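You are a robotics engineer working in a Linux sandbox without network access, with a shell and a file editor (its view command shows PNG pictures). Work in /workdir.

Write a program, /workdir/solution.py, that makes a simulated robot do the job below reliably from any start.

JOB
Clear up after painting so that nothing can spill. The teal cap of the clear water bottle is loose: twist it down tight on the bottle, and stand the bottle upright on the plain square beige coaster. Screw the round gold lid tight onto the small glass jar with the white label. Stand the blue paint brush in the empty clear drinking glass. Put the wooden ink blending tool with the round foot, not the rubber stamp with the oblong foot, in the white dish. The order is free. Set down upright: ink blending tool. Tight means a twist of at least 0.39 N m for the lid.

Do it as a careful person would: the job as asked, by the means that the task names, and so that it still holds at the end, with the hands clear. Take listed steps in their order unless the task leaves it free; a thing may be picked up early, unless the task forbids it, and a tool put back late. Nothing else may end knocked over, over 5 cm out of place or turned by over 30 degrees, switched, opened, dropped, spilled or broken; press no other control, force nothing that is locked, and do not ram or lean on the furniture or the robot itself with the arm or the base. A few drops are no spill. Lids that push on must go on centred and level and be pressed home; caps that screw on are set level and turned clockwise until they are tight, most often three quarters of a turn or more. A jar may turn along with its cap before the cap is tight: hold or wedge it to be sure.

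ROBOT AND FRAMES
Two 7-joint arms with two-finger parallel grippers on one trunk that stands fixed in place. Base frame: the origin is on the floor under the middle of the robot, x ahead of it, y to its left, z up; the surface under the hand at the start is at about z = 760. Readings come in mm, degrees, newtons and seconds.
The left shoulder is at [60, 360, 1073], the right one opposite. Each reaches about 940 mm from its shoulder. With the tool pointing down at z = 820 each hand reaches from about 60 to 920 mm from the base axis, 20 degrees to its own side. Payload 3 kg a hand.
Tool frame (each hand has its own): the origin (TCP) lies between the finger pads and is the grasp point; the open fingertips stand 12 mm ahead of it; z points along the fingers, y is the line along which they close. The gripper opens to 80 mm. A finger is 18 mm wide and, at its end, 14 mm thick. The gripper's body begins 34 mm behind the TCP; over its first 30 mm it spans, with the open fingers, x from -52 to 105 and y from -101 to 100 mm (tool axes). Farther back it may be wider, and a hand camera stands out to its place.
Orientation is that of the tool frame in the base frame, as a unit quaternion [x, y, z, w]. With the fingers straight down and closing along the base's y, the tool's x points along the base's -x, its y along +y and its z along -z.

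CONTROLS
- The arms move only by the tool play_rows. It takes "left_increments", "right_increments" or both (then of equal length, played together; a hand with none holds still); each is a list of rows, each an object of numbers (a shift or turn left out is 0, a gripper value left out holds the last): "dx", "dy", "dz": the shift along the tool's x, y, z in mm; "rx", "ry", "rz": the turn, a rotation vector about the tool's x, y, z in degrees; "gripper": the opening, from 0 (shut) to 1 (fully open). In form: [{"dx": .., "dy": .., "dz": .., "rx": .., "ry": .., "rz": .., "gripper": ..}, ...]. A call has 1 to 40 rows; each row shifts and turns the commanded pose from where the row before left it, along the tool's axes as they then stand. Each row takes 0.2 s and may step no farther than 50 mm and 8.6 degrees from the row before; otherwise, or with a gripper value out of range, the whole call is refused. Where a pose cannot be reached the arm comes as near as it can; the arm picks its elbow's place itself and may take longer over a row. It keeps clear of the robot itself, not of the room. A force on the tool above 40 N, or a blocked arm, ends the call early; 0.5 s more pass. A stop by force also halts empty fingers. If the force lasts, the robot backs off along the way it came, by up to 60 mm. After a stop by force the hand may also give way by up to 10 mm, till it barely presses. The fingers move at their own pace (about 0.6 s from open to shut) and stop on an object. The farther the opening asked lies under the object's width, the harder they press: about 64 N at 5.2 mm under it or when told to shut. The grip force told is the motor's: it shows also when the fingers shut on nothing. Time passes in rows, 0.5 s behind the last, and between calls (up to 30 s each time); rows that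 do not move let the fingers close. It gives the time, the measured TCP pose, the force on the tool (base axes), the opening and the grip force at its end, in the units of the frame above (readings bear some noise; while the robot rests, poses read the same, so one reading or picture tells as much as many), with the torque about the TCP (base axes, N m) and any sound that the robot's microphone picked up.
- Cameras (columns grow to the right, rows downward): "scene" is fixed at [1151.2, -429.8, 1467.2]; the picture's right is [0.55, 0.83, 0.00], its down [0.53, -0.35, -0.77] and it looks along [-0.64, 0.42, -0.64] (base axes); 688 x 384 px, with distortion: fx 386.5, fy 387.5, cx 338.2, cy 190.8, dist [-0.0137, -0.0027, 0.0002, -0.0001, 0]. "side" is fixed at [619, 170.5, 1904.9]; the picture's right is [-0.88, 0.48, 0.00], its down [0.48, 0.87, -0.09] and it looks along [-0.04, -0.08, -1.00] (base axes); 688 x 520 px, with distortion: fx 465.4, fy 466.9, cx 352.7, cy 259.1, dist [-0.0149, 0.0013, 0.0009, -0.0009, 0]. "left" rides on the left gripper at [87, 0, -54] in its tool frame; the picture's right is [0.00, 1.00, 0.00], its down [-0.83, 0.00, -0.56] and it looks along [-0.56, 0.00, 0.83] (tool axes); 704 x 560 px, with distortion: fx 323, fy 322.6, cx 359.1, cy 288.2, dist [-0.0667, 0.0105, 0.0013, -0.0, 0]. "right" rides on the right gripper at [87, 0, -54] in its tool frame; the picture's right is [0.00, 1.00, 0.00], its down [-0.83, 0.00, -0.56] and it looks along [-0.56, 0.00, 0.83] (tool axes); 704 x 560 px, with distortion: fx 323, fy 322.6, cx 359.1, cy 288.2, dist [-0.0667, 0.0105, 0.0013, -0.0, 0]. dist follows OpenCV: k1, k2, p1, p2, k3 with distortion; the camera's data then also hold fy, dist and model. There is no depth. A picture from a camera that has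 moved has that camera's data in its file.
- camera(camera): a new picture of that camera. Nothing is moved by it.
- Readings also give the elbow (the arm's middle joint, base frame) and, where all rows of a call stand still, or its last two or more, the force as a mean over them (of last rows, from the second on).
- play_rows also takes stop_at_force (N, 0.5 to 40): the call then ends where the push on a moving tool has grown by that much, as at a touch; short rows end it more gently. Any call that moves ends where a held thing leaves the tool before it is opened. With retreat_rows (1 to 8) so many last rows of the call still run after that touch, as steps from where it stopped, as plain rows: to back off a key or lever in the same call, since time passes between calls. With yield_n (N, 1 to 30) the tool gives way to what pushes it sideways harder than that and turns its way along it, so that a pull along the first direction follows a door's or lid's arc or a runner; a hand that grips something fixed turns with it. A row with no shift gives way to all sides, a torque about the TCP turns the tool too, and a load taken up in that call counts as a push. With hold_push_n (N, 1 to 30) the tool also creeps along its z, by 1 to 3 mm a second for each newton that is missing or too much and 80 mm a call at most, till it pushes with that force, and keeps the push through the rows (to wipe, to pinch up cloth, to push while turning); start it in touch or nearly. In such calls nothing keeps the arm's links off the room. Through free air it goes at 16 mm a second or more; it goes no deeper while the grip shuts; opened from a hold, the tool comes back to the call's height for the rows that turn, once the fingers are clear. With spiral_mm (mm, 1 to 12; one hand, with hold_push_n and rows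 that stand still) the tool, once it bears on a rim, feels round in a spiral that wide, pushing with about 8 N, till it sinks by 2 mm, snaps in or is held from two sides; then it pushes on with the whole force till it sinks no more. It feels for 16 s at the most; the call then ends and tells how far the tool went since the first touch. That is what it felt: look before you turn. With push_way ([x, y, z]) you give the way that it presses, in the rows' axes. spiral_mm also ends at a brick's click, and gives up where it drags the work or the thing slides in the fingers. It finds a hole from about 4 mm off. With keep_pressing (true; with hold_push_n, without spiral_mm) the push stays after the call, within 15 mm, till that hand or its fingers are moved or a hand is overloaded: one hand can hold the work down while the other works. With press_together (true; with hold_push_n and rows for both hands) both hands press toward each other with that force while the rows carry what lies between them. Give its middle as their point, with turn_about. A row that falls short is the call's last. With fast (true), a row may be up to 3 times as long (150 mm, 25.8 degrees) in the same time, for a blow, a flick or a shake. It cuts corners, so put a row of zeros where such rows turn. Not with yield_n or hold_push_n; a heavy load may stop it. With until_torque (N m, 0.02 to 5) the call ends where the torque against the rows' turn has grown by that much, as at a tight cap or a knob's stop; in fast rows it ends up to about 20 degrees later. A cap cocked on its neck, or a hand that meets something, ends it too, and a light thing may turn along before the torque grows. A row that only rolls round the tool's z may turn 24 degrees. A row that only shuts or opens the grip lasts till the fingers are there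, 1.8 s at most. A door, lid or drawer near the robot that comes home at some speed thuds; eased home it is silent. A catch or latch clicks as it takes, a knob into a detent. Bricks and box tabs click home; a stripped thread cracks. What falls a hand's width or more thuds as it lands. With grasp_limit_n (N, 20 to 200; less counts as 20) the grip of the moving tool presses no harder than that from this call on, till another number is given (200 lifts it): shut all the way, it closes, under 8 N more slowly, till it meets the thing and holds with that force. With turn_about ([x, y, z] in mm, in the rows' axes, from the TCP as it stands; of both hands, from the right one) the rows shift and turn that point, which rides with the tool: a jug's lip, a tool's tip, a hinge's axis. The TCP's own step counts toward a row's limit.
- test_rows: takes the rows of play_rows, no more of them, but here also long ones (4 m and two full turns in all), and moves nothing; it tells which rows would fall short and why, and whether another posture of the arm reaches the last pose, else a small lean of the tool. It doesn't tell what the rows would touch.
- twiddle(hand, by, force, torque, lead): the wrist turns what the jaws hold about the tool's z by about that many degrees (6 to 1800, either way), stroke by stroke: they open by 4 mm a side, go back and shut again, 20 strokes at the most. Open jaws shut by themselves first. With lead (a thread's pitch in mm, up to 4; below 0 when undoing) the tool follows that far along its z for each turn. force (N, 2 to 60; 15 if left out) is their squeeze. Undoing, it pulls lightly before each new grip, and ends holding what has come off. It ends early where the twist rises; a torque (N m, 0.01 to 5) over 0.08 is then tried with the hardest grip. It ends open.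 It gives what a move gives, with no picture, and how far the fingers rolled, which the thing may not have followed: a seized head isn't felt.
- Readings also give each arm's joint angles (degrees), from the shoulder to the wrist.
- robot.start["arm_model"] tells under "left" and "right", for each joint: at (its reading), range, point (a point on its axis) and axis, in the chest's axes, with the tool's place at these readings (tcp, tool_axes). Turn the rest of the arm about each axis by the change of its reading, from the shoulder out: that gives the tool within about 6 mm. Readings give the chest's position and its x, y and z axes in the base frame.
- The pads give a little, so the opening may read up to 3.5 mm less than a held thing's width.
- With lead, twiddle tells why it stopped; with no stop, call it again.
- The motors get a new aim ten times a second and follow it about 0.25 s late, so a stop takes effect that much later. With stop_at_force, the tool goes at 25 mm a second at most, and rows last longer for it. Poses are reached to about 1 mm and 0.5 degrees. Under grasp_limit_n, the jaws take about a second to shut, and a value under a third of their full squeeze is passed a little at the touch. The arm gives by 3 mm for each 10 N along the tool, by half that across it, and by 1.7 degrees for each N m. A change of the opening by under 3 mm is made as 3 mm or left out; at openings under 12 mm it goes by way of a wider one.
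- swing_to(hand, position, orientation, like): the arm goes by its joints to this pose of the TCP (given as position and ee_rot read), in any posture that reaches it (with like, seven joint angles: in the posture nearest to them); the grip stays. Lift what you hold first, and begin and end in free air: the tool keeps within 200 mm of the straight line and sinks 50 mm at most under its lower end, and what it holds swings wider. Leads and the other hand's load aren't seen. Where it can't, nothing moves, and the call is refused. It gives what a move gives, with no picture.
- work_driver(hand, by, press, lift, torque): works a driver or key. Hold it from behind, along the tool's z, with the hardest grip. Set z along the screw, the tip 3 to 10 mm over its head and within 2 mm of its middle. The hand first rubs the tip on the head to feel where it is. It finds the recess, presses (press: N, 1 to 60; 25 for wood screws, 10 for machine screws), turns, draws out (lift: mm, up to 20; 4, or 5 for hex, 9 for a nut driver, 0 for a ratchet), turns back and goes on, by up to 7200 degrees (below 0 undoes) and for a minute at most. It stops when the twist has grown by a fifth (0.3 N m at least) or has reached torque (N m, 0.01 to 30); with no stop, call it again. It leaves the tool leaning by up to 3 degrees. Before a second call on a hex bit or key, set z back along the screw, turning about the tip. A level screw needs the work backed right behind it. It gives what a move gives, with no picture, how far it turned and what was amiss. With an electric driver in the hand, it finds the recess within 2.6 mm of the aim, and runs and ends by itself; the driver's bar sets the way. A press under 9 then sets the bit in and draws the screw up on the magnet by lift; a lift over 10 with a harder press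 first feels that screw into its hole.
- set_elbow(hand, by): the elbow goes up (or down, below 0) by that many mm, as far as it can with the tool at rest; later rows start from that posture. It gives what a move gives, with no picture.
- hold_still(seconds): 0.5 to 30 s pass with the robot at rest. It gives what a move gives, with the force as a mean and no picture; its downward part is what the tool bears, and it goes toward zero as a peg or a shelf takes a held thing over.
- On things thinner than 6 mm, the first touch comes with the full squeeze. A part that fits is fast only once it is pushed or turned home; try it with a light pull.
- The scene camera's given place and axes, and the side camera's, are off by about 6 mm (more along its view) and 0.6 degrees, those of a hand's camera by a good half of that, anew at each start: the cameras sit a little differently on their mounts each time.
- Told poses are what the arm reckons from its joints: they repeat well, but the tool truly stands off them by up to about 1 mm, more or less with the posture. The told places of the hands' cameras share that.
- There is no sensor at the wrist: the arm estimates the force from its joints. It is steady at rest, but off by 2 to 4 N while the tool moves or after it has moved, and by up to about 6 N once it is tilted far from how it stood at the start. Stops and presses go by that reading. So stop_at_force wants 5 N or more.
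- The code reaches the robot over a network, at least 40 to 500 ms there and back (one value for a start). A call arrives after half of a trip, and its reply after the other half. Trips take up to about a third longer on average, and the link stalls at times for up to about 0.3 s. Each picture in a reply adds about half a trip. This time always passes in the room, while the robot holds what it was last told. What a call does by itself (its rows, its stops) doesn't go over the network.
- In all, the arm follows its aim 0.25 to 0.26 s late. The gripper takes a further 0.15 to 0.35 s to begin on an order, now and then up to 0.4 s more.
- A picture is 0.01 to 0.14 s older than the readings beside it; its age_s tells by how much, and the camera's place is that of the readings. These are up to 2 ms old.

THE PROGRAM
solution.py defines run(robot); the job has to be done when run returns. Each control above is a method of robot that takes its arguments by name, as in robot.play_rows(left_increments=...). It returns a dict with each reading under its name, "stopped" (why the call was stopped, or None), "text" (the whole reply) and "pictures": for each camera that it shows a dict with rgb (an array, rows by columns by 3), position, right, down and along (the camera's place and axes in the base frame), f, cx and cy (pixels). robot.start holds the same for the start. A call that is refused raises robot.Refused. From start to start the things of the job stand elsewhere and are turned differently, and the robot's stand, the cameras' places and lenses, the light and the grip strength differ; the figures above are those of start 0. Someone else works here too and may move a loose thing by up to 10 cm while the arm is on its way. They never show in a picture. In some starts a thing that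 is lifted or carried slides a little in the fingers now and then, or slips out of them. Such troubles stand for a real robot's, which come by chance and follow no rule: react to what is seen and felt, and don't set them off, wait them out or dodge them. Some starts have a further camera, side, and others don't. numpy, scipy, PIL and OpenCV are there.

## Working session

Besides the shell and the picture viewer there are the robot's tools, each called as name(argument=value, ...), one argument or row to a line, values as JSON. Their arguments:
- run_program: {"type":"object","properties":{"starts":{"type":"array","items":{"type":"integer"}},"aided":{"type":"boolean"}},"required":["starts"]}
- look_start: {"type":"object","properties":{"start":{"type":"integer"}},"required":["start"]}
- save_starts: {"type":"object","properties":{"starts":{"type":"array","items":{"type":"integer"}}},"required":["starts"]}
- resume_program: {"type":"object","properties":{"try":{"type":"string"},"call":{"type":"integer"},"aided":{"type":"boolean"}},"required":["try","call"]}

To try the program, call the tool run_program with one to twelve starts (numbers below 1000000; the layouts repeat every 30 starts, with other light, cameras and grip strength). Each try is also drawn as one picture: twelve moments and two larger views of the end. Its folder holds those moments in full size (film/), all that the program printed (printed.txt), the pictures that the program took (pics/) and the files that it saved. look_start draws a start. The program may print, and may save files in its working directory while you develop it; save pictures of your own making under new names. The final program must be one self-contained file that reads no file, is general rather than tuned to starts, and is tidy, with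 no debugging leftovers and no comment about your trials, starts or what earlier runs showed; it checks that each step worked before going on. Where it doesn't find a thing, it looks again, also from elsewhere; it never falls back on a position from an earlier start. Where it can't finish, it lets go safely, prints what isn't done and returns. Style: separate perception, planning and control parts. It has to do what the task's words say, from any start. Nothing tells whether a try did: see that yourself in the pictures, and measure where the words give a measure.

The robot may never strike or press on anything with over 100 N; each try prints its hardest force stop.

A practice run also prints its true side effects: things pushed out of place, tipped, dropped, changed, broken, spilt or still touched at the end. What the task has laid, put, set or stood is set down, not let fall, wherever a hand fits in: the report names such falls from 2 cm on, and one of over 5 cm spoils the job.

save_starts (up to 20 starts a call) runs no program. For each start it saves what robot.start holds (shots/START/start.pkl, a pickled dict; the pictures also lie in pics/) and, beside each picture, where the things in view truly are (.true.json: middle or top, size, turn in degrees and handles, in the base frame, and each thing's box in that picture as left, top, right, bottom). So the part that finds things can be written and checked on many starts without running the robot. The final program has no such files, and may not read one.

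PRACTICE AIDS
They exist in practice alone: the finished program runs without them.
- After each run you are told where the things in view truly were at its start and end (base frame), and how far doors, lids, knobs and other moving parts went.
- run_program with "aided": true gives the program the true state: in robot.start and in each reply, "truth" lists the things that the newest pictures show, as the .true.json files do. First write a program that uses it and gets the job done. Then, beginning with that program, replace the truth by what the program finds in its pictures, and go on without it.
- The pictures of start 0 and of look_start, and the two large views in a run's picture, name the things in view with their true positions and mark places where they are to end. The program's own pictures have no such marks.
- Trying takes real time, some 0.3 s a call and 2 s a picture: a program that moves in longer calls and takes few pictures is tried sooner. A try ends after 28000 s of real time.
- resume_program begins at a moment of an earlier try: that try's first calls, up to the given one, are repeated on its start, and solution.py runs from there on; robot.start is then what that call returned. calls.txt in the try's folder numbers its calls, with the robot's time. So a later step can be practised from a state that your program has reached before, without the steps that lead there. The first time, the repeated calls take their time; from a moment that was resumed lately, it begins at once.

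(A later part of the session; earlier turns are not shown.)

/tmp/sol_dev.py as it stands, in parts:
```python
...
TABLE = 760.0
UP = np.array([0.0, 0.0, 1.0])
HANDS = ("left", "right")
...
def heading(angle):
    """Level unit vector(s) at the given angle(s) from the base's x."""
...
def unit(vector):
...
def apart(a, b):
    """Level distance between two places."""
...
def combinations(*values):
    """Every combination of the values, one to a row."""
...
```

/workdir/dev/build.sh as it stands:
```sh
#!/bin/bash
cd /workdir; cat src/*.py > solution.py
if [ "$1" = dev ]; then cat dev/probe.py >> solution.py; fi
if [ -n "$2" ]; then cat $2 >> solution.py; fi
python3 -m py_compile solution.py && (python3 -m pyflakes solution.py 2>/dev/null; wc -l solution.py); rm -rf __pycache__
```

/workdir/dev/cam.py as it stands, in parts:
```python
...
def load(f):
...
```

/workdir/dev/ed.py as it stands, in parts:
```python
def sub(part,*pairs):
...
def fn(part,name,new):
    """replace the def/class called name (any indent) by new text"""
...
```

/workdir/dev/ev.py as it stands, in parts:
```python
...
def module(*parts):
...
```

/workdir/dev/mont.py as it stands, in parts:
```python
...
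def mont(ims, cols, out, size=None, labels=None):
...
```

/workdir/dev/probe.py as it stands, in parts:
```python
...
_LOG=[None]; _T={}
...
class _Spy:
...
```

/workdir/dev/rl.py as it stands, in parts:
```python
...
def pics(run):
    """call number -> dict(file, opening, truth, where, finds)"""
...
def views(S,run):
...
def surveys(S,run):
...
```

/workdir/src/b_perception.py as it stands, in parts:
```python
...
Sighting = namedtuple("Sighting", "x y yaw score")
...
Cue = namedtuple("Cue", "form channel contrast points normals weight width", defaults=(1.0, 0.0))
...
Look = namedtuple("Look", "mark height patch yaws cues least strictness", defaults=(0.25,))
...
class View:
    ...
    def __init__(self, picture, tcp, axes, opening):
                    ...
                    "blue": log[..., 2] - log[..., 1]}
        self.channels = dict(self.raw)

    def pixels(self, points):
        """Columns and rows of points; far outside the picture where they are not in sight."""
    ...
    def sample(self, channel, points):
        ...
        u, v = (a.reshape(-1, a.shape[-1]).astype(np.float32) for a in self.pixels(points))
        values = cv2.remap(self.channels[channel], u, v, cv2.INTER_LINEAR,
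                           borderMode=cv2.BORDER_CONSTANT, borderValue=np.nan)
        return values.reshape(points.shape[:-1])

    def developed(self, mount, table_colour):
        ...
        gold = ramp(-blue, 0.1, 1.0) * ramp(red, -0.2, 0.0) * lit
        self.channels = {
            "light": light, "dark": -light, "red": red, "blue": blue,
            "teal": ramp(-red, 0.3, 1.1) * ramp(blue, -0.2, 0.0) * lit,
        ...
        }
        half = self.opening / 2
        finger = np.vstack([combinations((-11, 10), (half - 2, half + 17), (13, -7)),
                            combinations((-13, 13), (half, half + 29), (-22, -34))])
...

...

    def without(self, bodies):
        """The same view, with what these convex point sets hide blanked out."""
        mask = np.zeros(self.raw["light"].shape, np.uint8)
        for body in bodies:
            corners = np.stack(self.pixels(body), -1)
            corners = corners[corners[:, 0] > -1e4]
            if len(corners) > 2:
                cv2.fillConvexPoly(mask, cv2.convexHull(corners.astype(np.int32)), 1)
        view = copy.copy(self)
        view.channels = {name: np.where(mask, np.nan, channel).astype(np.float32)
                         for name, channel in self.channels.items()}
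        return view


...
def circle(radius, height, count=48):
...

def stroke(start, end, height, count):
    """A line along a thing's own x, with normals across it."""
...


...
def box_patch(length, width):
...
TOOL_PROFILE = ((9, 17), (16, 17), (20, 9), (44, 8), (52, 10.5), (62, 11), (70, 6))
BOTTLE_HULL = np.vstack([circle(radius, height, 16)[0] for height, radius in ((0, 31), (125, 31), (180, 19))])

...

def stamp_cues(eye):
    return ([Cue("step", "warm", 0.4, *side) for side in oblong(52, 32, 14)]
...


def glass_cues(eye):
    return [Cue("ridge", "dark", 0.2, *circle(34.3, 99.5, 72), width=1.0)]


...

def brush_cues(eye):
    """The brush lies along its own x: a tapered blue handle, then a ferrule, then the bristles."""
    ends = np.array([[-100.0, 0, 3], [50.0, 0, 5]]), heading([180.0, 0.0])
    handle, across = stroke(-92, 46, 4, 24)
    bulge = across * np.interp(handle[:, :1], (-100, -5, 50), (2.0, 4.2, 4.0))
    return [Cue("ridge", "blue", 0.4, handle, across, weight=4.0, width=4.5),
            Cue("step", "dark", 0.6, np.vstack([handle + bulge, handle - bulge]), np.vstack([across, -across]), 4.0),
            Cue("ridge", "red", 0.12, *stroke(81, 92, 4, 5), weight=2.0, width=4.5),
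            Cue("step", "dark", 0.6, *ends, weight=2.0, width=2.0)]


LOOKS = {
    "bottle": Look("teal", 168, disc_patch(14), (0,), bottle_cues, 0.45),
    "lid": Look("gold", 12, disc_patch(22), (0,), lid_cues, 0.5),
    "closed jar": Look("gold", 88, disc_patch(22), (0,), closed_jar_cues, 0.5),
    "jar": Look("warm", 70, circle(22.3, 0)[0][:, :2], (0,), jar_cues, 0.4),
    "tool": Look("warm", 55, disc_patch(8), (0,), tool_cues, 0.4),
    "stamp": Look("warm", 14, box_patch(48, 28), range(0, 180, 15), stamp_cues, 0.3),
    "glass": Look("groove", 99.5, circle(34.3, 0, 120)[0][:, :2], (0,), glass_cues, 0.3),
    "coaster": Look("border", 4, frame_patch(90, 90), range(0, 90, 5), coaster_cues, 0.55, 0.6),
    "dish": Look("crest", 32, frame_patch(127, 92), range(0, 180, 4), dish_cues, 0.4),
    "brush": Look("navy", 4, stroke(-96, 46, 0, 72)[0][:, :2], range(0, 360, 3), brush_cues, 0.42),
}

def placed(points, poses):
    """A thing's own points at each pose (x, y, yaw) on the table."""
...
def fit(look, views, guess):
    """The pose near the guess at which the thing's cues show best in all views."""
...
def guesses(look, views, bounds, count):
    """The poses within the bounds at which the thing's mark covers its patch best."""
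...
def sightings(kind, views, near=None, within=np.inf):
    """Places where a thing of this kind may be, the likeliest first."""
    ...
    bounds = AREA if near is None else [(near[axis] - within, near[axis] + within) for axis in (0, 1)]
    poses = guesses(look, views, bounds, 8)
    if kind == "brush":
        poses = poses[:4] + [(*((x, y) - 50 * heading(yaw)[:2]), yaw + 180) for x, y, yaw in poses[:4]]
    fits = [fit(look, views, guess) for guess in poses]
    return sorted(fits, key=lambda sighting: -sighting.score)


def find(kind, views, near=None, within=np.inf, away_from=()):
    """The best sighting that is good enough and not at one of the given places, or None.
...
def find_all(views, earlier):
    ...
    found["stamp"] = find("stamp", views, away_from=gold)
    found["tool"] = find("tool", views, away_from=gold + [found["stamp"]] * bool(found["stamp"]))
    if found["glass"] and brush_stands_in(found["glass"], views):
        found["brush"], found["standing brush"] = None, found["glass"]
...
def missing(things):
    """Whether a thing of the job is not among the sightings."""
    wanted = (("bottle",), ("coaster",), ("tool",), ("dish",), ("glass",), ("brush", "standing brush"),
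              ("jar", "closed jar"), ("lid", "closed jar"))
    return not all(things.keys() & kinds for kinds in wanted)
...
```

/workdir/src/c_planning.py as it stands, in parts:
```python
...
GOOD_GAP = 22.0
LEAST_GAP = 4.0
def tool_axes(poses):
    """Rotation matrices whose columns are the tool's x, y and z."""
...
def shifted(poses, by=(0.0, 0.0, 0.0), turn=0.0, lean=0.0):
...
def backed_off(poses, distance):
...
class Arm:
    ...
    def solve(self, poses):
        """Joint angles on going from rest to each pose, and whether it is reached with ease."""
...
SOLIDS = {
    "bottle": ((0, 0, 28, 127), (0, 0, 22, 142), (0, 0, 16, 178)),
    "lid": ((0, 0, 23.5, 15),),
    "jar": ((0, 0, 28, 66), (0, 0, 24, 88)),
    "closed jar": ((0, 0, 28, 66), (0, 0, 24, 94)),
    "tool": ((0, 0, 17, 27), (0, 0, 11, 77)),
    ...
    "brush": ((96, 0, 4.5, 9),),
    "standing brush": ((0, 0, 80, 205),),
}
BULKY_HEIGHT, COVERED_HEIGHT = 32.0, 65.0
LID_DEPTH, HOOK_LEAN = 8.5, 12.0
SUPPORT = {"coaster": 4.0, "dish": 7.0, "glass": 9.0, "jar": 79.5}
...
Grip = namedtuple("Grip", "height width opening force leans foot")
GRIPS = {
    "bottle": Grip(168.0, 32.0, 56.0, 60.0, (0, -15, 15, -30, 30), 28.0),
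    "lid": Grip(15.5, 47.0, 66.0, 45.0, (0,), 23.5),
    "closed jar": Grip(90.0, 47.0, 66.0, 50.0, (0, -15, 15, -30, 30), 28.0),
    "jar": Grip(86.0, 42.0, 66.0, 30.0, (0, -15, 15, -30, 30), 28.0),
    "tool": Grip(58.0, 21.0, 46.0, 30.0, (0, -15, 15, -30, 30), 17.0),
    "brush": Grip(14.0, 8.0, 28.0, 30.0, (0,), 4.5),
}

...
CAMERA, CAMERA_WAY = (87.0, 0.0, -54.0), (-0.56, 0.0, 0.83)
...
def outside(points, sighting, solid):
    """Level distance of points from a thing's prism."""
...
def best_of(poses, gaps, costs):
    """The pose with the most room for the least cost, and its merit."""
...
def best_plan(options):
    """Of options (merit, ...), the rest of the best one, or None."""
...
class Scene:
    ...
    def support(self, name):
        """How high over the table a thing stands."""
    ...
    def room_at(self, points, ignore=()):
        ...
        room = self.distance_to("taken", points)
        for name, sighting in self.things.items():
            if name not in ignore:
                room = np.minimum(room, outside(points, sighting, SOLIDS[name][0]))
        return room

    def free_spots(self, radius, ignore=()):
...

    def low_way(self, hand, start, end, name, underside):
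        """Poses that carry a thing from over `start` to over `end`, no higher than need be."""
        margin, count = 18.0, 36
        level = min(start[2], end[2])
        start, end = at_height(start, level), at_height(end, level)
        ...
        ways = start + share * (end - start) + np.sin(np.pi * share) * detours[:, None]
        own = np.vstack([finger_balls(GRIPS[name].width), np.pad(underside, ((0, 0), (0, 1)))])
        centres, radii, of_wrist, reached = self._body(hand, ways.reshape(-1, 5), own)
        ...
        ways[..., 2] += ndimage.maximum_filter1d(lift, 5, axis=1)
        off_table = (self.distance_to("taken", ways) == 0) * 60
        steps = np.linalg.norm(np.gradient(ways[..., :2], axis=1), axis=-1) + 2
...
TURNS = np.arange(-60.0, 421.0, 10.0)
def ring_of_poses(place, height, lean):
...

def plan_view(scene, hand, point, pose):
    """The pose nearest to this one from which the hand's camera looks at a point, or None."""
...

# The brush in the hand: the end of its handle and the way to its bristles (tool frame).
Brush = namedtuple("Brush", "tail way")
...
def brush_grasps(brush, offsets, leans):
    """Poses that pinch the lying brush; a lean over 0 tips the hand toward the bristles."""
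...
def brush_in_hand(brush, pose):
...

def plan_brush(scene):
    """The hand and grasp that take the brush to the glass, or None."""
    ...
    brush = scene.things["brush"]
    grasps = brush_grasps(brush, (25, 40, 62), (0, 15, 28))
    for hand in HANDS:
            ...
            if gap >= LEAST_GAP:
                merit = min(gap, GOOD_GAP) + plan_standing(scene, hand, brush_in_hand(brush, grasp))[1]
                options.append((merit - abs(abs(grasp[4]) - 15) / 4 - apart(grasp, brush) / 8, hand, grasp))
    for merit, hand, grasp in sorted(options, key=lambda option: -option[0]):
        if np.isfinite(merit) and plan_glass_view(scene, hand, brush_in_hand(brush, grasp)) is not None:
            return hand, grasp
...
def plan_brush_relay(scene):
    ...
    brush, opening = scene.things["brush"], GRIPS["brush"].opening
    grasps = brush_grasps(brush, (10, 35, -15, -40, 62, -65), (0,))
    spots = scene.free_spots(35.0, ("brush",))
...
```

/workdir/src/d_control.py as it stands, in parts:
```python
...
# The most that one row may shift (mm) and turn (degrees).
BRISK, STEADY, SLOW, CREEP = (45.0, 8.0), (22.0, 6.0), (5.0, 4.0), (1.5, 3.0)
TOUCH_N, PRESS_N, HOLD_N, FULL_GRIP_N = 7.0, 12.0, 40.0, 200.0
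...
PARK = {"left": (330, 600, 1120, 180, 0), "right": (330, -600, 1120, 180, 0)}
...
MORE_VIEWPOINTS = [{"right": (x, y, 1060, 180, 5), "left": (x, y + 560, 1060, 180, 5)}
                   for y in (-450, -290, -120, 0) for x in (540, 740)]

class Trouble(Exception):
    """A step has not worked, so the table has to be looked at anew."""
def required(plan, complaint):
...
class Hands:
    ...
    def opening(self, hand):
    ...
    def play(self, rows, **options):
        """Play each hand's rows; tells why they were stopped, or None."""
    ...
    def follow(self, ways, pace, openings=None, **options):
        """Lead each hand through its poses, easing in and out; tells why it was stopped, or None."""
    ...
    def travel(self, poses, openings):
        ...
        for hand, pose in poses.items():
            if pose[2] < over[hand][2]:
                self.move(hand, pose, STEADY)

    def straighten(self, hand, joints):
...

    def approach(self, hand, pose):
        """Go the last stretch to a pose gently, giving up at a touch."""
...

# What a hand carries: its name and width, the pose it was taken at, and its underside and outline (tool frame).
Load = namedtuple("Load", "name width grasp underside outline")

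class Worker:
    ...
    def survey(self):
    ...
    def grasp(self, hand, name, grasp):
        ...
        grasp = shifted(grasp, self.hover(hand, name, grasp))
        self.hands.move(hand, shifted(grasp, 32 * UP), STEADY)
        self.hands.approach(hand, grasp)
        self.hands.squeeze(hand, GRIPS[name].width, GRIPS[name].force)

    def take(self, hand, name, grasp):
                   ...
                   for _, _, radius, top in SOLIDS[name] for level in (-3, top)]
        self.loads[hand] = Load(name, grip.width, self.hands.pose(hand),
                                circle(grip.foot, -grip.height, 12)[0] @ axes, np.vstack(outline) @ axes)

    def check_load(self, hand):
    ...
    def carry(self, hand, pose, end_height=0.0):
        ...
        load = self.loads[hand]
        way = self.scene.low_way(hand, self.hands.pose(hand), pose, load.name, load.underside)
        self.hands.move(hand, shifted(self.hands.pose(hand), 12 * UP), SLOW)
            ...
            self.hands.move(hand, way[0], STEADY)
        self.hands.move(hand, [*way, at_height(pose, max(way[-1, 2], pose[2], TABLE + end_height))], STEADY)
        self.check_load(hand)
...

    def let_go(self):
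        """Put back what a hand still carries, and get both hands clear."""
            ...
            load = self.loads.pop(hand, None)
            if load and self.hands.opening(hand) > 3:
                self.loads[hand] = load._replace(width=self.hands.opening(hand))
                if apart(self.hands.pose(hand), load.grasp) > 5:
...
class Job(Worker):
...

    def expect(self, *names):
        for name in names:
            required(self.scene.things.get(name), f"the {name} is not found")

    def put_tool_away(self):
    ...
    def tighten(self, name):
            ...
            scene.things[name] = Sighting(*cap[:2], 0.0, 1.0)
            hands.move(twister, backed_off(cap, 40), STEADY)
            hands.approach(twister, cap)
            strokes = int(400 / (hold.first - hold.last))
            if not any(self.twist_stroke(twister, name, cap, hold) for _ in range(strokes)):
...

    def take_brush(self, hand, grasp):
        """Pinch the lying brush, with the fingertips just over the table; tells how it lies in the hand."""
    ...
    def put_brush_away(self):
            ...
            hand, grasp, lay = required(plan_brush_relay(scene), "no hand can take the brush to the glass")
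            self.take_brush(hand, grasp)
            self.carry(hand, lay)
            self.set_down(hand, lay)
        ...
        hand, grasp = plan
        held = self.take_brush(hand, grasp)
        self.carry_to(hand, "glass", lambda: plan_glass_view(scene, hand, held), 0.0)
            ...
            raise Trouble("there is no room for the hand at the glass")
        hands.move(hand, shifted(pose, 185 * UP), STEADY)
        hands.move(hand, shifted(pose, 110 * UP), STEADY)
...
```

View /tmp/a.png

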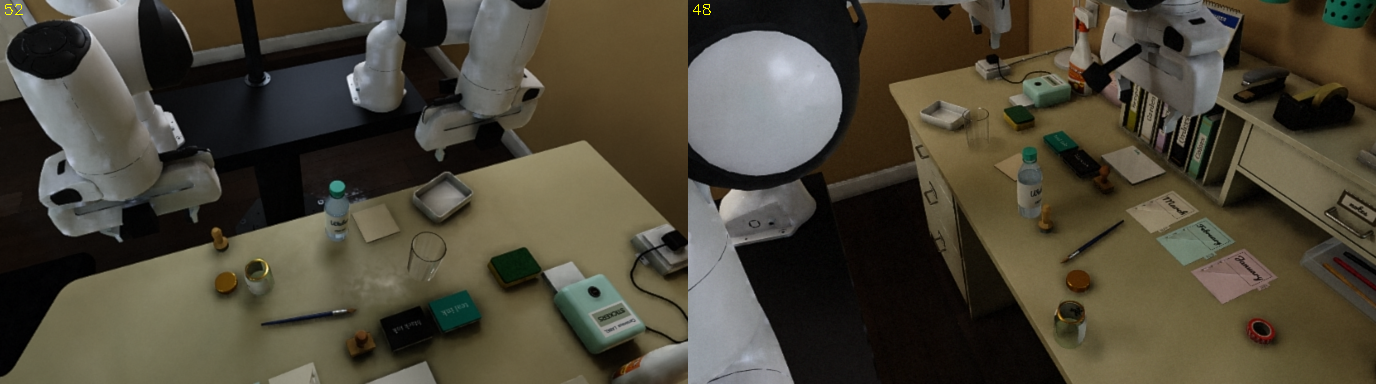

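```bash
cd /workdir; python3 - <<'E'
import sys; sys.path.insert(0,'/workdir/dev')
from rl import *
ims=[];lab=[]
for s in(52,53,48,55):
    P=pics('015_start%d'%s)
    n=[n for n,p in P.items() if 'look_at' in p['where'] and any('None' in f for f in p['finds'][:1])][0]
    print(s,n,P[n]['finds'][:1],P[n]['truth']['glass'],P[n]['truth']['brush']); ims.append(load(P[n]['file'])['rgb']); lab.append(s)
P=pics('015_start38'); ks=list(P); i=[j for j,n in enumerate(ks) if n>85][0]
for n in (ks[i],ks[i+2]): ims.append(load(P[n]['file'])['rgb']); lab.append(38)
mont(ims,3,'/tmp/a.png',(520,414),lab)
E
```

```text
52 192 ['glass None'] (675.0, 202.0, 810.0, 141.0, 0.0) (674.0, 221.0, 1076.0, 90.0, 32.0)
53 199 ['glass None'] (626.0, 266.0, 810.0, 104.0, 0.0) (631.0, 267.0, 1063.0, 20.0, 35.0)
48 884 ['glass None'] (585.0, 387.0, 810.0, -41.0, 0.0) (595.0, 407.0, 1085.0, 60.0, 5.0)Traceback (most recent call last):
  File "<stdin>", line 6, in <module>
IndexError: list index out of range
```

View /tmp/a.png

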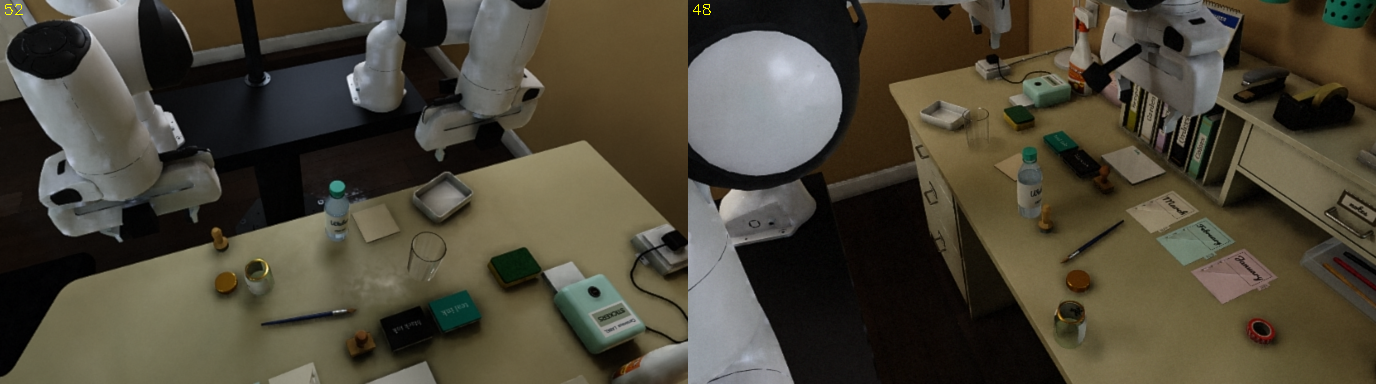

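```bash
cd /workdir; grep -B1 "brush is no longer" runs/015_start55/log.txt | head -1; python3 - <<'E'
import sys; sys.path.insert(0,'/workdir/dev')
from rl import *
ims=[];lab=[]
for s,n in((52,192),(53,199),(48,884)):
    P=pics('015_start%d'%s); ims.append(load(P[n]['file'])['rgb']); lab.append(s)
P=pics('015_start55'); n=[n for n,p in P.items() if any(f.startswith('brush') for f in p['finds'][:1])][0]; ims.append(load(P[n]['file'])['rgb']); lab.append(55); print(n)
P=pics('015_start38'); ks=list(P); i=[j for j,n in enumerate(ks) if n>85][0]
for n in (ks[i],ks[i+2]): ims.append(load(P[n]['file'])['rgb']); lab.append(38)
mont(ims,3,'/tmp/a.png',(520,414),lab)
E
```

```text
  FIND brush 650.8 -387.4 416.8 s0.40 err 7.8 10.6
223
```

View /tmp/a.png

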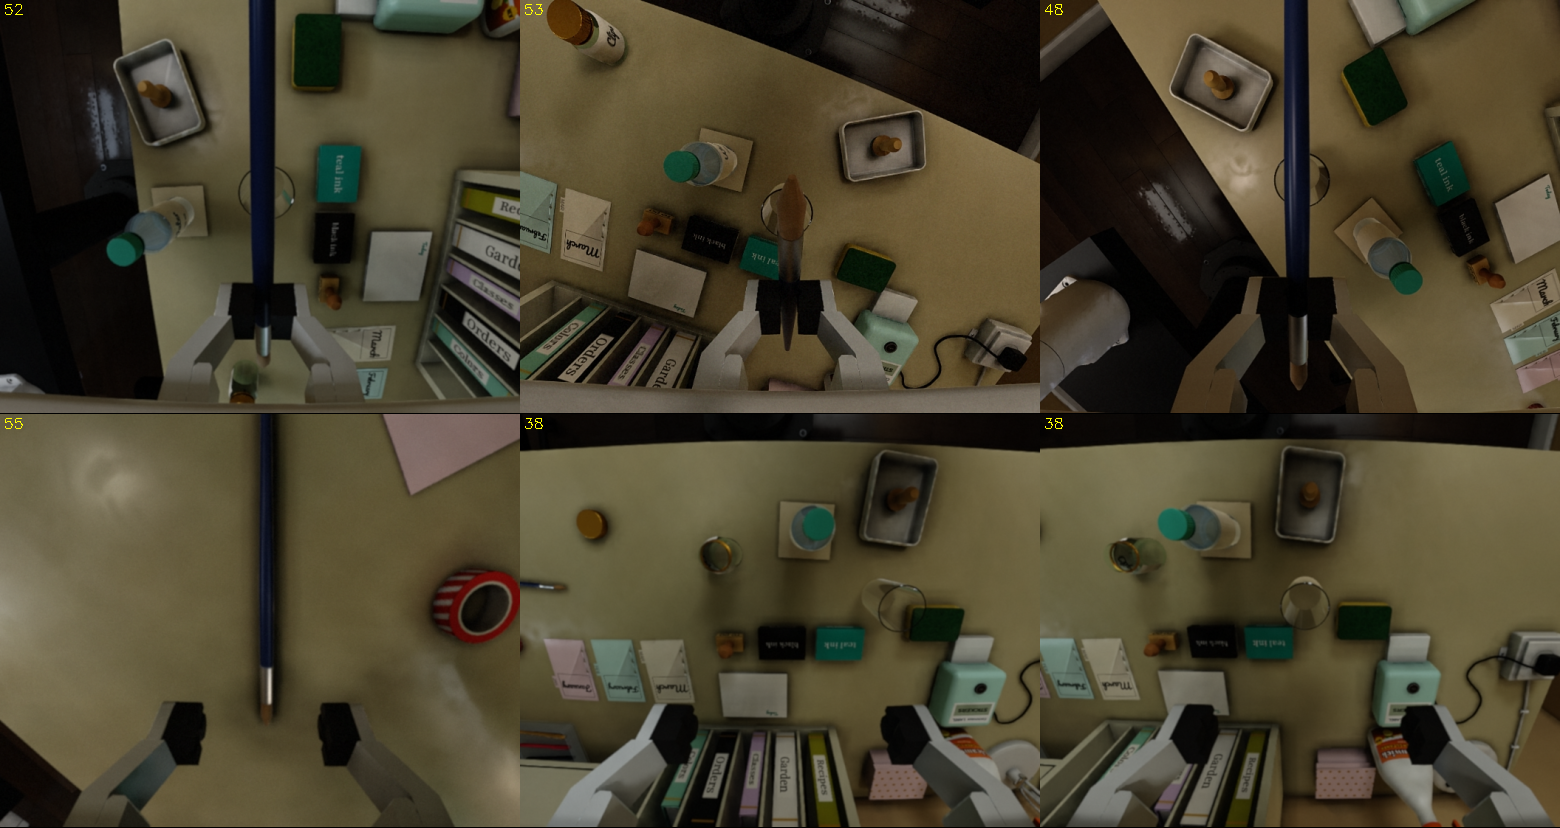

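```bash
cd /workdir; python3 - <<'E'
import sys; sys.path.insert(0,'dev')
from ed import *
sub('b','''        self.channels = dict(self.raw)
''','''        self.channels, self.hidden = self.raw, np.zeros(log.shape[:2], np.uint8)
''','''        values = cv2.remap(self.channels[channel], u, v, cv2.INTER_LINEAR,
                           borderMode=cv2.BORDER_CONSTANT, borderValue=np.nan)
''','''        values = cv2.remap(self.channels[channel], u, v, cv2.INTER_LINEAR)
        values[cv2.remap(self.hidden, u, v, cv2.INTER_LINEAR, borderValue=255) > 0] = np.nan
''','''        half = self.opening / 2
''','''        self.channels = {name: np.asarray(channel, np.float32) for name, channel in channels.items()}
        half = self.opening / 2
''','''        self.channels = {
''','''        channels = {
''')
fn('b','without','''
    def without(self, bodies):
        """The same view, with what these convex point sets hide blanked out."""
        view = copy.copy(self)
        view.hidden = self.hidden.copy()
        for body in bodies:
            corners = np.stack(self.pixels(body), -1)
            corners = corners[corners[:, 0] > -1e4]
            if len(corners) > 2:
                cv2.fillConvexPoly(view.hidden, cv2.convexHull(corners.astype(np.int32)), 255)
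        return view
''')
E
cat > /tmp/t.py <<'E'
import sys; sys.path.insert(0,'/workdir/dev')
from rl import *
import warnings,pickle; warnings.simplefilter('ignore')
S=module('a','b','c'); ims=[]
for d in sorted(glob.glob('runs/01[45]_*')):
    P,get,cal=views(S,d[5:])
    for n,p in P.items():
        if 'look_at' in p['where'] and p['finds'][0].startswith('brush'):
            v=get(n); t=p['truth']['brush']; pose=np.array([[t[0],t[1],t[3]+180]])
            g=np.stack(np.broadcast_arrays(np.arange(-115,115,.5)[None],np.arange(-12,12,.5)[:,None],4.),-1)
            u,w=v.pixels(S.placed(g.reshape(-1,3),pose)[0].reshape(g.shape))
            im=cv2.remap(v.picture['rgb'],u.astype('f'),w.astype('f'),1); im=(255*(im/255)**.6).astype('uint8')
            for x in(-100,50,79,98): im[:8,int((x+115)*2)]=(255,0,0)
            ims.append(im); break
ims=ims[:18]; cv2.imwrite('/tmp/a.png',np.hstack([np.vstack(ims[i::3]) for i in range(3)])[...,::-1])
E
sed -i '2a import cv2' /tmp/t.py; python3 /tmp/t.py
```

```text
(no output)
```

View /tmp/a.png

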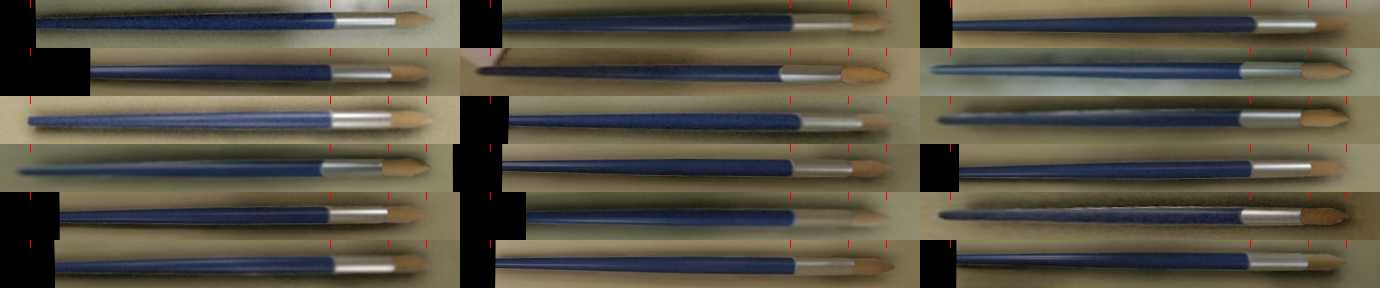

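```bash
cd /workdir; python3 - <<'E'
import sys; sys.path.insert(0,'dev')
from ed import *
fn('b','brush_cues','''
def brush_cues(eye):
    """The brush lies along its own x: a tapered blue handle, then a ferrule, then the bristles."""
    ends = np.array([[-100.0, 0, 3], [50.0, 0, 8]]), heading([180.0, 0.0])
    handle, across = stroke(-92, 42, 4, 24)
    bulge = across * np.interp(handle[:, :1], (-100, -5, 50), (2.0, 4.2, 4.0))
    return [Cue("ridge", "blue", 0.4, handle, across, weight=4.0, width=4.5),
            Cue("step", "blue", 0.4, np.vstack([handle + bulge, handle - bulge]), np.vstack([across, -across]), 4.0),
            Cue("ridge", "red", 0.12, *stroke(82, 92, 5, 5), weight=2.0, width=4.5),
            Cue("step", "blue", 0.5, *ends, weight=3.0, width=2.0)]
''')
sub('b','''    poses = guesses(look, views, bounds, 8)
''','''    poses = guesses(look, views, bounds, 8)
    if near is not None:
        poses.insert(0, near[:3])
''')
E
cat > /tmp/t.py <<'E'
import sys; sys.path.insert(0,'/workdir/dev')
from rl import *
import warnings,pickle; warnings.simplefilter('ignore')
from multiprocessing import Pool
S=module('a','b','c')
def tf(k,V,t):
    F=S.sightings(k,V); ok=lambda f:S.apart(f,t)<10 and (k!='brush' or abs((f.yaw-t[3])%360-180)<5)
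    g=[f for f in F if ok(f)]; b=[f.score for f in F if not ok(f) and S.apart(f,t)>15]
    return '%02d/%02d(%.0f)'%(100*g[0].score if g else 0,100*max(b+[0]),S.apart(g[0],t) if g else -1)
def job(d):
    P,get,cal=views(S,d[5:]); o=[d[-2:]]
    for n,p in P.items():
        if 'look_at' in p['where'] and p['finds'][0].startswith('brush'):
            t=p['truth']['brush']; f=S.find('brush',[get(n)],S.Sighting(t[0]+2,t[1]-2,t[3]+181,1),20); e=np.array([f.x-t[0],f.y-t[1],0])
            o.append('close %.0f %.1f %.1fd s%02d'%(e@S.heading(t[3]),e@S.heading(t[3]+90),(f.yaw-t[3])%360-180,100*f.score)); break
    n,V,T=next(surveys(S,d[5:])); o.append('br '+tf('brush',V,T['brush'])+' glass')
    for c,w in((.2,1),(.12,1),(.12,2)):
        S.LOOKS['glass']=S.LOOKS['glass']._replace(cues=lambda eye:[S.Cue("ridge","dark",c,*S.circle(34.3,99.5,72),width=w)])
        o.append(tf('glass',V,T['glass'])[:5])
    return ' '.join(o)
for r in Pool(2).map(job,sorted(glob.glob('runs/01[45]_*'))): print(r)
E
python3 /tmp/t.py
```

```text
32 close 0 1.9 -1.1d s91 br 84/55(2) glass 68/09 71/16 83/22
34 close 0 0.4 -0.4d s94 br 76/48(1) glass 74/18 78/24 84/29
41 close 1 -0.5 0.2d s84 br 88/56(2) glass 73/05 78/06 81/11
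42 close 1 0.0 0.2d s93 br 79/50(1) glass 47/11 54/11 61/13
43 close 4 -0.0 0.1d s91 br 83/52(1) glass 84/32 88/37 92/42
44 close 3 0.6 0.4d s66 br 82/49(3) glass 63/22 67/28 72/31
51 close -0 0.0 -0.4d s92 br 76/49(2) glass 74/08 81/08 90/10
59 close -2 -0.6 0.4d s87 br 79/50(3) glass 67/24 72/30 78/35
34 close 4 0.9 -0.2d s87 br 75/49(2) glass 75/07 80/11 85/21
38 close 4 -0.5 -0.6d s88 br 80/52(4) glass 38/14 47/18 56/25
42 br 78/51(1) glass 41/11 48/11 57/13
44 br 81/48(2) glass 64/21 68/27 74/30
46 close -0 0.6 0.4d s95 br 84/50(1) glass 55/29 60/35 64/39
47 close 2 -1.2 -0.5d s93 br 77/52(2) glass 51/24 53/30 55/33
48 close 2 0.1 -0.4d s94 br 87/55(3) glass 72/15 75/16 80/23
52 close 1 -0.6 0.0d s95 br 83/53(3) glass 47/12 54/16 61/19
53 close 4 0.3 -0.1d s88 br 88/54(1) glass 77/08 81/10 85/15
55 close -1 -0.5 -0.6d s95 br 73/46(2) glass 55/09 62/14 68/20
56 close -2 -0.4 0.8d s96 br 84/53(1) glass 47/20 50/24 55/29
57 close 2 2.1 0.4d s94 br 80/53(3) glass 66/22 74/27 79/31
```

```bash
cd /workdir; python3 - <<'E'
import sys; sys.path.insert(0,'dev')
from ed import *
sub('b','Cue("ridge", "dark", 0.2, *circle(34.3, 99.5, 72), width=1.0)','Cue("ridge", "dark", 0.12, *circle(34.3, 99.5, 72), width=2.0)',
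'glass_cues, 0.3)','glass_cues, 0.4)','''brush_cues, 0.42),
''','''brush_cues, 0.5),
    "fallen tool": Look("warm", 18, box_patch(56, 14) + (4, 0), range(0, 360, 15), fallen_tool_cues, 0.5),
    "fallen bottle": Look("teal", 34, box_patch(16, 28) + (78, 0), range(0, 360, 9), fallen_bottle_cues, 0.45),
''',
'''def stroke(start''','''def flanks(profile, eye, axis):
    """Both sides of a turned shape that lies along an axis, as seen from the eye."""
    known = np.array(profile, float)
    heights = np.linspace(known[0, 0], known[-1, 0], 20)[:, None]
    middles, radii = axis.foot + heights * axis.way, np.interp(heights, *known.T)
    across = unit(np.cross(axis.way, middles - eye))
    return np.vstack([middles + radii * across, middles - radii * across]), np.vstack([across, -across])


def stroke(start''',
'''BOTTLE_HULL = ''','''# Of things that lie along their own x: the middle of the foot, and the way from there to the top.
Axis = namedtuple("Axis", "foot way")
LYING = {"brush": Axis(np.array([-100.0, 0, 4.3]), heading(0)),
         "fallen tool": Axis(np.array([-35.0, 0, 18.5]), np.array([0.99, 0, -0.13])),
         "fallen bottle": Axis(np.array([-87.0, 0, 28.0]), heading(0))}
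BOTTLE_HULL = ''',
'''def stamp_cues(''','''def fallen_tool_cues(eye):
    axis = LYING["fallen tool"]
    return [Cue("step", "warm", 0.4, *flanks(TOOL_PROFILE[:2], eye, axis)),
            Cue("step", "warm", 0.4, *flanks(TOOL_PROFILE[2:], eye, axis), weight=2.0),
            Cue("step", "warm", 0.4, (axis.foot + 72 * axis.way)[None], axis.way[None], width=1.0)]


def fallen_bottle_cues(eye):
    axis = LYING["fallen bottle"]
    return [Cue("step", "teal", 0.5, *flanks(((157, 16), (173, 16)), eye, axis)),
            Cue("step", "blue", 0.2, *flanks(((5, 28), (112, 28), (140, 16)), eye, axis), width=2.0)]


def stamp_cues(''',
'''    if found["glass"] and brush_stands_in''','''    for kind in ("tool", "bottle"):
        upright = found[kind].score if found[kind] else 0.0
        fallen = find(f"fallen {kind}", views, away_from=others) if upright < 0.6 else None
        if fallen and fallen.score > upright:
            found[kind], found[f"fallen {kind}"] = None, fallen
    if found["glass"] and brush_stands_in''',
'''    found["tool"] = find("tool", views, away_from=gold + [found["stamp"]] * bool(found["stamp"]))
''','''    others = gold + [found["stamp"]] * bool(found["stamp"])
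    found["tool"] = find("tool", views, away_from=others)
''',
'''(("bottle",), ("coaster",), ("tool",), ("dish",), ("glass",), ("brush", "standing brush"),
              ("jar"''','''(("bottle", "fallen bottle"), ("tool", "fallen tool"), ("coaster",), ("dish",), ("glass",),
              ("brush", "standing brush"), ("jar"''',
'''    fits = [fit(''','''    if kind == "fallen tool":
        poses += [(*((x, y) + 8 * heading(yaw)[:2]), yaw + 180) for x, y, yaw in poses]
    fits = [fit(''',
'''    handle, across = stroke(-92, 42, 4, 24)
    bulge = across * np.interp(handle[:, :1], (-100, -5, 50), (2.0, 4.2, 4.0))
    return [Cue("ridge", "blue", 0.4, handle, across, weight=4.0, width=4.5),
            Cue("step", "blue", 0.4, np.vstack([handle + bulge, handle - bulge]), np.vstack([across, -across]), 4.0),
''','''    return [Cue("ridge", "blue", 0.4, *stroke(-92, 42, 4, 24), weight=4.0, width=4.5),
            Cue("step", "blue", 0.4, *flanks(((8, 2.2), (95, 4.2), (142, 4.0)), eye, LYING["brush"]), weight=4.0),
''')

sub('c','''    "standing brush": ((0, 0, 80, 205),),
''','''    "standing brush": ((0, 0, 80, 205),),
    "fallen tool": ((22, 0, 17, 35),),
    "fallen bottle": ((62, 0, 28, 56),),
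''','''    "jar": Grip(86.0, 42.0, 66.0, 30.0, (0, -15, 15, -30, 30), 28.0),
''','',
'''    "brush": Grip(14.0, 8.0, 28.0, 30.0, (0,), 4.5),
''','''    "brush": Grip(0.0, 8.0, 28.0, 30.0, (0, 15, 28), 4.5),
    "fallen tool": Grip(0.0, 21.0, 40.0, 45.0, (15, 28, 45, 58), 17.0),
    "fallen bottle": Grip(31.0, 56.0, 80.0, 60.0, (7,), 28.0),
''',
'''        for name, sighting in self.things.items():
            if name not in ignore:
                for solid in SOLIDS[name]:
                    yield outside(centres, sighting, solid).clip(0), TABLE + solid[3]
''','''        in_dish = any(self.support(name) == SUPPORT["dish"] for name in ignore if name in self.things)
        for name in self.things.keys() - set(ignore):
            for solid in SOLIDS[name]:
                aside = outside(centres, self.things[name], solid)
                yield np.abs(aside + 1) if in_dish and name == "dish" else aside.clip(0), TABLE + solid[3]
''',
'''    def low_way(self, hand, start, end, name, underside):
        """Poses that carry a thing from over `start` to over `end`, no higher than need be."""
        margin, count = 18.0, 36
''','''    def low_way(self, hand, start, end, name, load_balls):
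        """Poses that carry a thing from over `start` to over `end`, no higher than need be.

        Should the thing slip out, it has not far to fall, and the fingertips pass over it.
        """
        margin, count = 18.0, 36
''',
'np.pad(underside, ((0, 0), (0, 1)))])','load_balls])',
'''        off_table = (''','''        ways[..., 2] = ways[..., 2].clip(TABLE + SOLIDS[name][-1][3] + 15)
        off_table = (''')
fn('c','plan_view','''
def plan_view(scene, hand, point, pose, aside=0.0, onward=None):
    """The pose nearest to this one from which the hand's camera looks at a point, or None.

    The point is to lie `aside` of the fingers, and the way to the pose `onward` in reach.
    """
    changes = combinations(*[np.arange(-105, 106, 35)] * 2, (0,), (-50, -25, 0, 25, 50), (-15, 0, 15))
    poses = pose + changes[np.argsort(np.linalg.norm(changes, axis=1))]
    rays = np.einsum("ni,nij->nj", point - poses[:, :3], tool_axes(poses)) - CAMERA
    poses = poses[(unit(rays) @ CAMERA_WAY > 0.88) & (np.abs(rays[:, 1]) >= aside)]
    for share in (0.0,) if onward is None else (0.0, 0.25, 0.5, 0.75):
        poses = poses[scene.arms[hand].solve(poses + share * (onward - poses) if share else poses)[1]]
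    return poses[0] if len(poses) else None
''')
s=open('src/c_planning.py').read()
i=s.index('# The brush in the hand'); j=s.index('def plan_brush(scene)')
s=s[:i]+'''def lying_grasps(scene, name, offsets, leans):
    """Poses that pinch a lying thing at these offsets along it; a lean over 0 tips the hand toward its top."""
    thing, poses = scene.things[name], []
    for offset, lean, half_turns in itertools.product(offsets, leans, range(-3, 4)):
        tip = 12 * np.cos(np.radians(lean)) + 8.5 * np.sin(np.radians(lean))
        height = TABLE + scene.support(name) + max(tip + 1.8, GRIPS[name].height)
        place = (thing.x, thing.y, height) + offset * heading(thing.yaw)
        poses.append((*place, thing.yaw % 360 + 180 * half_turns, lean if half_turns % 2 else -lean))
    return np.array([pose for pose in poses if TURNS[0] <= pose[3] <= TURNS[-1]])


def axis_in_hand(scene, name, grasp):
    """The axis of a lying thing in the frame of the tool that takes it."""
    thing, (foot, way) = scene.things[name], LYING[name]
    foot, above = placed(np.array([foot, foot + way]), np.array([thing[:3]]))[0] + scene.support(name) * UP
    return Axis((foot - grasp[:3]) @ tool_axes(grasp), (above - foot) @ tool_axes(grasp))


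def standing_poses(place, support, held, slant=0.0):
    """The poses that put the foot of a held axis on a place, slanting away from the hand."""
    lean = np.degrees(np.arctan2(held.way[0], -held.way[2]))
    poses = ring_of_poses(place, support, lean - np.sign(lean) * slant)
    return shifted(poses, -tool_axes(poses) @ held.foot)


def plan_righting(scene, name):
    """A hand, a grasp and a pose that stand a fallen thing up on a bare spot, or None."""
    thing, grip, options = scene.things[name], GRIPS[name], []
    grasps = lying_grasps(scene, name, (21,) if name == "fallen tool" else (0,), grip.leans)
    spots = sorted(scene.free_spots(48.0, (name,)), key=lambda spot: apart(spot, thing))[:60:3]
    for hand in HANDS if spots else ():
        for grasp, gap in zip(grasps, scene.gaps(hand, grasps, grip.opening, (name,))):
            if gap >= LEAST_GAP:
                poses = np.vstack([standing_poses(spot, 0.0, axis_in_hand(scene, name, grasp)) for spot in spots])
                costs = np.linalg.norm((poses - grasp)[:, [0, 1, 3]], axis=1) / 25
                pose, merit = best_of(poses, scene.gaps(hand, poses, grip.opening, (name,)), costs)
                options.append((merit + min(gap, GOOD_GAP) - abs(abs(grasp[4]) - 35) / 10, hand, grasp, pose))
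    return best_plan(options)


BRUSH_SLANT, OVER_GLASS = 17.0, 185.0


def plan_standing(scene, hand, held):
    """The pose that stands the held brush in the glass, and its merit."""
    poses = standing_poses(scene.things["glass"], SUPPORT["glass"], held, BRUSH_SLANT)
    poses = shifted(poses, -13 * np.sign(held.way[0]) * heading(poses[:, 3]))
    gaps = np.minimum(*[scene.gaps(hand, option, 50.0, ("brush",)) for option in (poses, backed_off(poses, 30))])
    gaps[~scene.arms[hand].solve(shifted(poses, OVER_GLASS * UP))[1]] = -np.inf
    middle = poses[np.isfinite(gaps), 3].mean() if np.isfinite(gaps).any() else 0.0
    return best_of(poses, gaps, np.abs(poses[:, 3] - middle) / 40)


def plan_glass_view(scene, hand, held):
    """A pose from which the hand looks past the brush that it holds at the glass, or None."""
    standing, merit = plan_standing(scene, hand, held)
    rim = np.array([*scene.things["glass"][:2], TABLE + SOLIDS["glass"][0][3]])
    over = shifted(standing, OVER_GLASS * UP)
    return plan_view(scene, hand, rim, np.append(over[:4], 20.0), 70.0, over) if np.isfinite(merit) else None


'''+s[j:]
open('src/c_planning.py','w').write(s)
sub('c','brush_grasps(brush, (25, 40, 62), (0, 15, 28))','lying_grasps(scene, "brush", (25, 40, 62), GRIPS["brush"].leans)',
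'plan_standing(scene, hand, brush_in_hand(brush, grasp))','plan_standing(scene, hand, axis_in_hand(scene, "brush", grasp))',
'plan_glass_view(scene, hand, brush_in_hand(brush, grasp))','plan_glass_view(scene, hand, axis_in_hand(scene, "brush", grasp))',
'brush_grasps(brush, (10,','lying_grasps(scene, "brush", (10,')

sub('d','for y in (-450, -290, -120, 0) for x in (540, 740)]','for y in (-450, -250, -50) for x in (540, 700)]',
'''            if pose[2] < over[hand][2]:
                self.move(hand, pose, STEADY)
''','''            if pose[2] < over[hand][2]:
                self.approach(hand, pose)
''',
'''        self.hands.move(hand, shifted(grasp, 32 * UP), STEADY)
        self.hands.approach(hand, grasp)
''','''        self.hands.approach(hand, grasp, shifted(grasp, 32 * UP))
''',
'''# What a hand carries: its name and width, the pose it was taken at, and its underside and outline (tool frame).
Load = namedtuple("Load", "name width grasp underside outline")''','''# What a hand carries: its name and width, the pose it was taken at and, in the
# tool frame, balls that have to keep clear of things and points on its outline.
Load = namedtuple("Load", "name width grasp balls outline")''',
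'''        self.loads[hand] = Load(name, grip.width, self.hands.pose(hand),
                                circle(grip.foot, -grip.height, 12)[0] @ axes, np.vstack(outline) @ axes)
''','''        underside = np.pad(circle(grip.foot, -grip.height, 12)[0] @ axes, ((0, 0), (0, 1)))
        self.loads[hand] = Load(name, grip.width, self.hands.pose(hand), underside, np.vstack(outline) @ axes)

    def take_lying(self, hand, name, grasp):
        """Pinch a lying thing; gives its axis in the hand."""
        hands, grip, before = self.hands, GRIPS[name], self.scene.things[name]
        self.hover(hand, name, grasp)
        now = self.scene.things[name]
        along = (grasp[:2] - before[:2]) @ heading(before.yaw)[:2]
        turned = (now.yaw - before.yaw + 180) % 360 - 180
        if abs(turned) > 15:
            raise Trouble(f"the {name} has been turned")
        grasp = shifted(grasp, turn=turned)
        grasp[:2] = now[:2] + along * heading(now.yaw)[:2]
        hands.set_opening(hand, grip.opening)
        hands.approach(hand, grasp, shifted(grasp, 40 * UP))
        hands.squeeze(hand, grip.width, grip.force)
        held = axis_in_hand(self.scene, name, hands.pose(hand))
        line = held.foot + np.linspace(0, -2 * LYING[name].foot[0], 21)[:, None] * held.way
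        outline = line[:, None] + combinations((0,), (-1, 1), (-1, 1)) * (grip.foot + 4)
        self.loads[hand] = Load(name, grip.width, hands.pose(hand), np.insert(line, 3, grip.foot, axis=1),
                                outline.reshape(-1, 3))
        return held
''',
'load.name, load.underside)','load.name, load.balls)',
'pose[2], TABLE + end_height))], STEADY)','pose[2], TABLE + end_height))], LADEN)',
'BRISK, STEADY, SLOW, CREEP = (45.0, 8.0), (22.0, 6.0), (5.0','BRISK, STEADY, LADEN, SLOW, CREEP = (45.0, 8.0), (22.0, 6.0), (15.0, 6.0), (5.0',
'''            if load and self.hands.opening(hand) > 3:
''','''            if load:
                self.hands.play({hand: [{}] * 3})
            if load and self.hands.opening(hand) > 3:
''',
'''    def let_go(self):''','''    def stand_up(self, name):
        """If the thing has fallen over, stand it on the table again."""
        fallen = f"fallen {name}"
        if fallen in self.scene.things:
            hand, grasp, pose = required(plan_righting(self.scene, fallen), f"no hand can stand the {name} up")
            self.take_lying(hand, fallen, grasp)
            self.carry(hand, pose)
            self.set_down(hand, pose)
            raise Trouble(f"the {name} had to be stood up")

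    def let_go(self):''',
'''        for name in names:
            required(''','''        for name in names:
            self.stand_up(name)
            required(''',
'''    def expect(self, *names):
''','''    def expect(self, *names):
        """Make sure that these things are there, and have not fallen over."""
''',
'''            self.take_brush(hand, grasp)
''','''            self.take_lying(hand, "brush", grasp)
''','held = self.take_brush(hand, grasp)','held = self.take_lying(hand, "brush", grasp)',
'shifted(pose, 185 * UP)','shifted(pose, OVER_GLASS * UP)',
'''            hands.move(twister, backed_off(cap, 40), STEADY)
            hands.approach(twister, cap)
''','''            hands.move(twister, backed_off(cap, 80), STEADY)
            hands.approach(twister, cap)
''')
fn('d','take_brush','')
fn('d','approach','''
    def approach(self, hand, pose, *by_way_of):
        """Go the last stretch to a pose gently, giving up at a touch."""
        for _ in range(4):
            before = self.pose(hand)[:3]
            ahead = [station for station in by_way_of if station[2] < before[2]]
            self.follow({hand: [*ahead, pose]}, SLOW, stop_at_force=TOUCH_N)
            left, gone = (np.linalg.norm(self.pose(hand)[:3] - place) for place in (pose[:3], before))
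            if left < 1.8 or gone < 1.5:
                break
        if left > 3.0:
            self.failures.append((hand, pose))
            raise Trouble("something is in the hand's way")
''')
E
cat > /tmp/knock.py <<'E'

def run(robot):
    _LOG[0]=open('log.txt','w'); robot=_Spy(robot)
    job=Job(robot); h=job.hands; b=_T['bottle']
    h.travel({'left':np.array([b[0]-60,b[1]+40,915,150,0]),'right':PARK['right']},{'left':10})
    h.move('left',np.array([b[0]+50,b[1]-33,905,150,0]),LADEN)
    h.play({'left':[{}]*10})
    job.survey()
E
dev/build.sh dev /tmp/knock.py; grep -n "rise" runs/015_start44/log.txt | head -2 | cut -c1-80
```

```text
1718 solution.py
27:22 44s rise.move  L[500.1 -15.9 1010.0|180 -0] F-1 0 -0 Tz-0.06/0.03 o16.1 
```

resume_program(
  try="015_start44",
  call=34,
  aided=true,
)

```text
start 44: the program ran to its end; ended at 131 s after 34 calls; force stops 0; side effects: dauber tipped; water bottle tipped; picture: runs/016_start44/film.png
truly, at the start (base frame, mm): water bottle middle [625.0, 56.0, 844.0], turned 9.0 degrees; chipboard blank middle [521.0, 78.0, 762.0], turned 103.0 degrees; clip jar middle [692.0, -159.0, 804.0], turned 115.0 degrees; paint brush middle [696.0, -327.0, 764.0], turned -61.0 degrees; water jar top [675.0, 278.0, 769.0], turned 139.0 degrees; ink blending tool middle [500.0, -270.0, 795.0], turned 100.0 degrees; sponge dish middle [505.0, 385.0, 776.0], turned 157.0 degrees; lid middle [625.0, 56.0, 926.0], turned 9.0 degrees; brush water glass middle [675.0, 278.0, 810.0], turned 139.0 degrees; lid middle [570.0, -220.0, 767.0], turned -90.0 degrees; ink pad lid middle [790.0, 220.0, 776.0], turned -90.0 degrees; ink pad middle [790.0, 220.0, 768.0], turned -90.0 degrees; sponge middle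 [745.0, 395.0, 776.0]; ink pad lid middle [790.0, 110.0, 776.0], turned -90.0 degrees; ink pad middle [790.0, 110.0, 768.0], turned -90.0 degrees; rubber stamp middle [790.0, 10.0, 792.0], turned -90.0 degrees
truly, at the end (base frame, mm): water bottle middle [689.0, -36.0, 788.0], turned 55.0 degrees; chipboard blank middle [521.0, 78.0, 762.0], turned 103.0 degrees; clip jar middle [692.0, -159.0, 804.0], turned 115.0 degrees; paint brush middle [696.0, -327.0, 764.0], turned -61.0 degrees; water jar top [675.0, 278.0, 769.0], turned 139.0 degrees; ink blending tool middle [496.0, -12.0, 774.0], turned -38.0 degrees; sponge dish middle [505.0, 385.0, 776.0], turned 157.0 degrees; lid middle [756.0, -84.0, 788.0], turned 55.0 degrees; label print button middle [862.0, 490.0, 822.0], slid to -0.0 (shut 0.0, open 2.0); rubber stamp middle [790.0, 10.0, 792.0], turned -90.0 degrees; sponge middle [745.0, 395.0, 776.0]; label printer middle [868.0, 490.0, 790.0], turned -90.0 degrees; spray bottle trigger middle [1025.0, 527.0, 985.0], turned to -0.0 degrees (shut 0.0, open 20.0); ink pad lid middle [790.0, 110.0, 776.0], turned -90.0 degrees; ink pad middle [790.0, 110.0, 768.0], turned -90.0 degrees; chipboard divider middle [865.0, -134.0, 761.0], turned -88.0 degrees
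truly, parts that move: label print button slides from 0 (shut) to 2 (open) mm: -0 at the start, -0 to -0 on the way, -0 at the end; spray bottle trigger turns from 0 (shut) to 20 (open) degrees: -0 at the start, -0 to -0 on the way, -0 at the end
```

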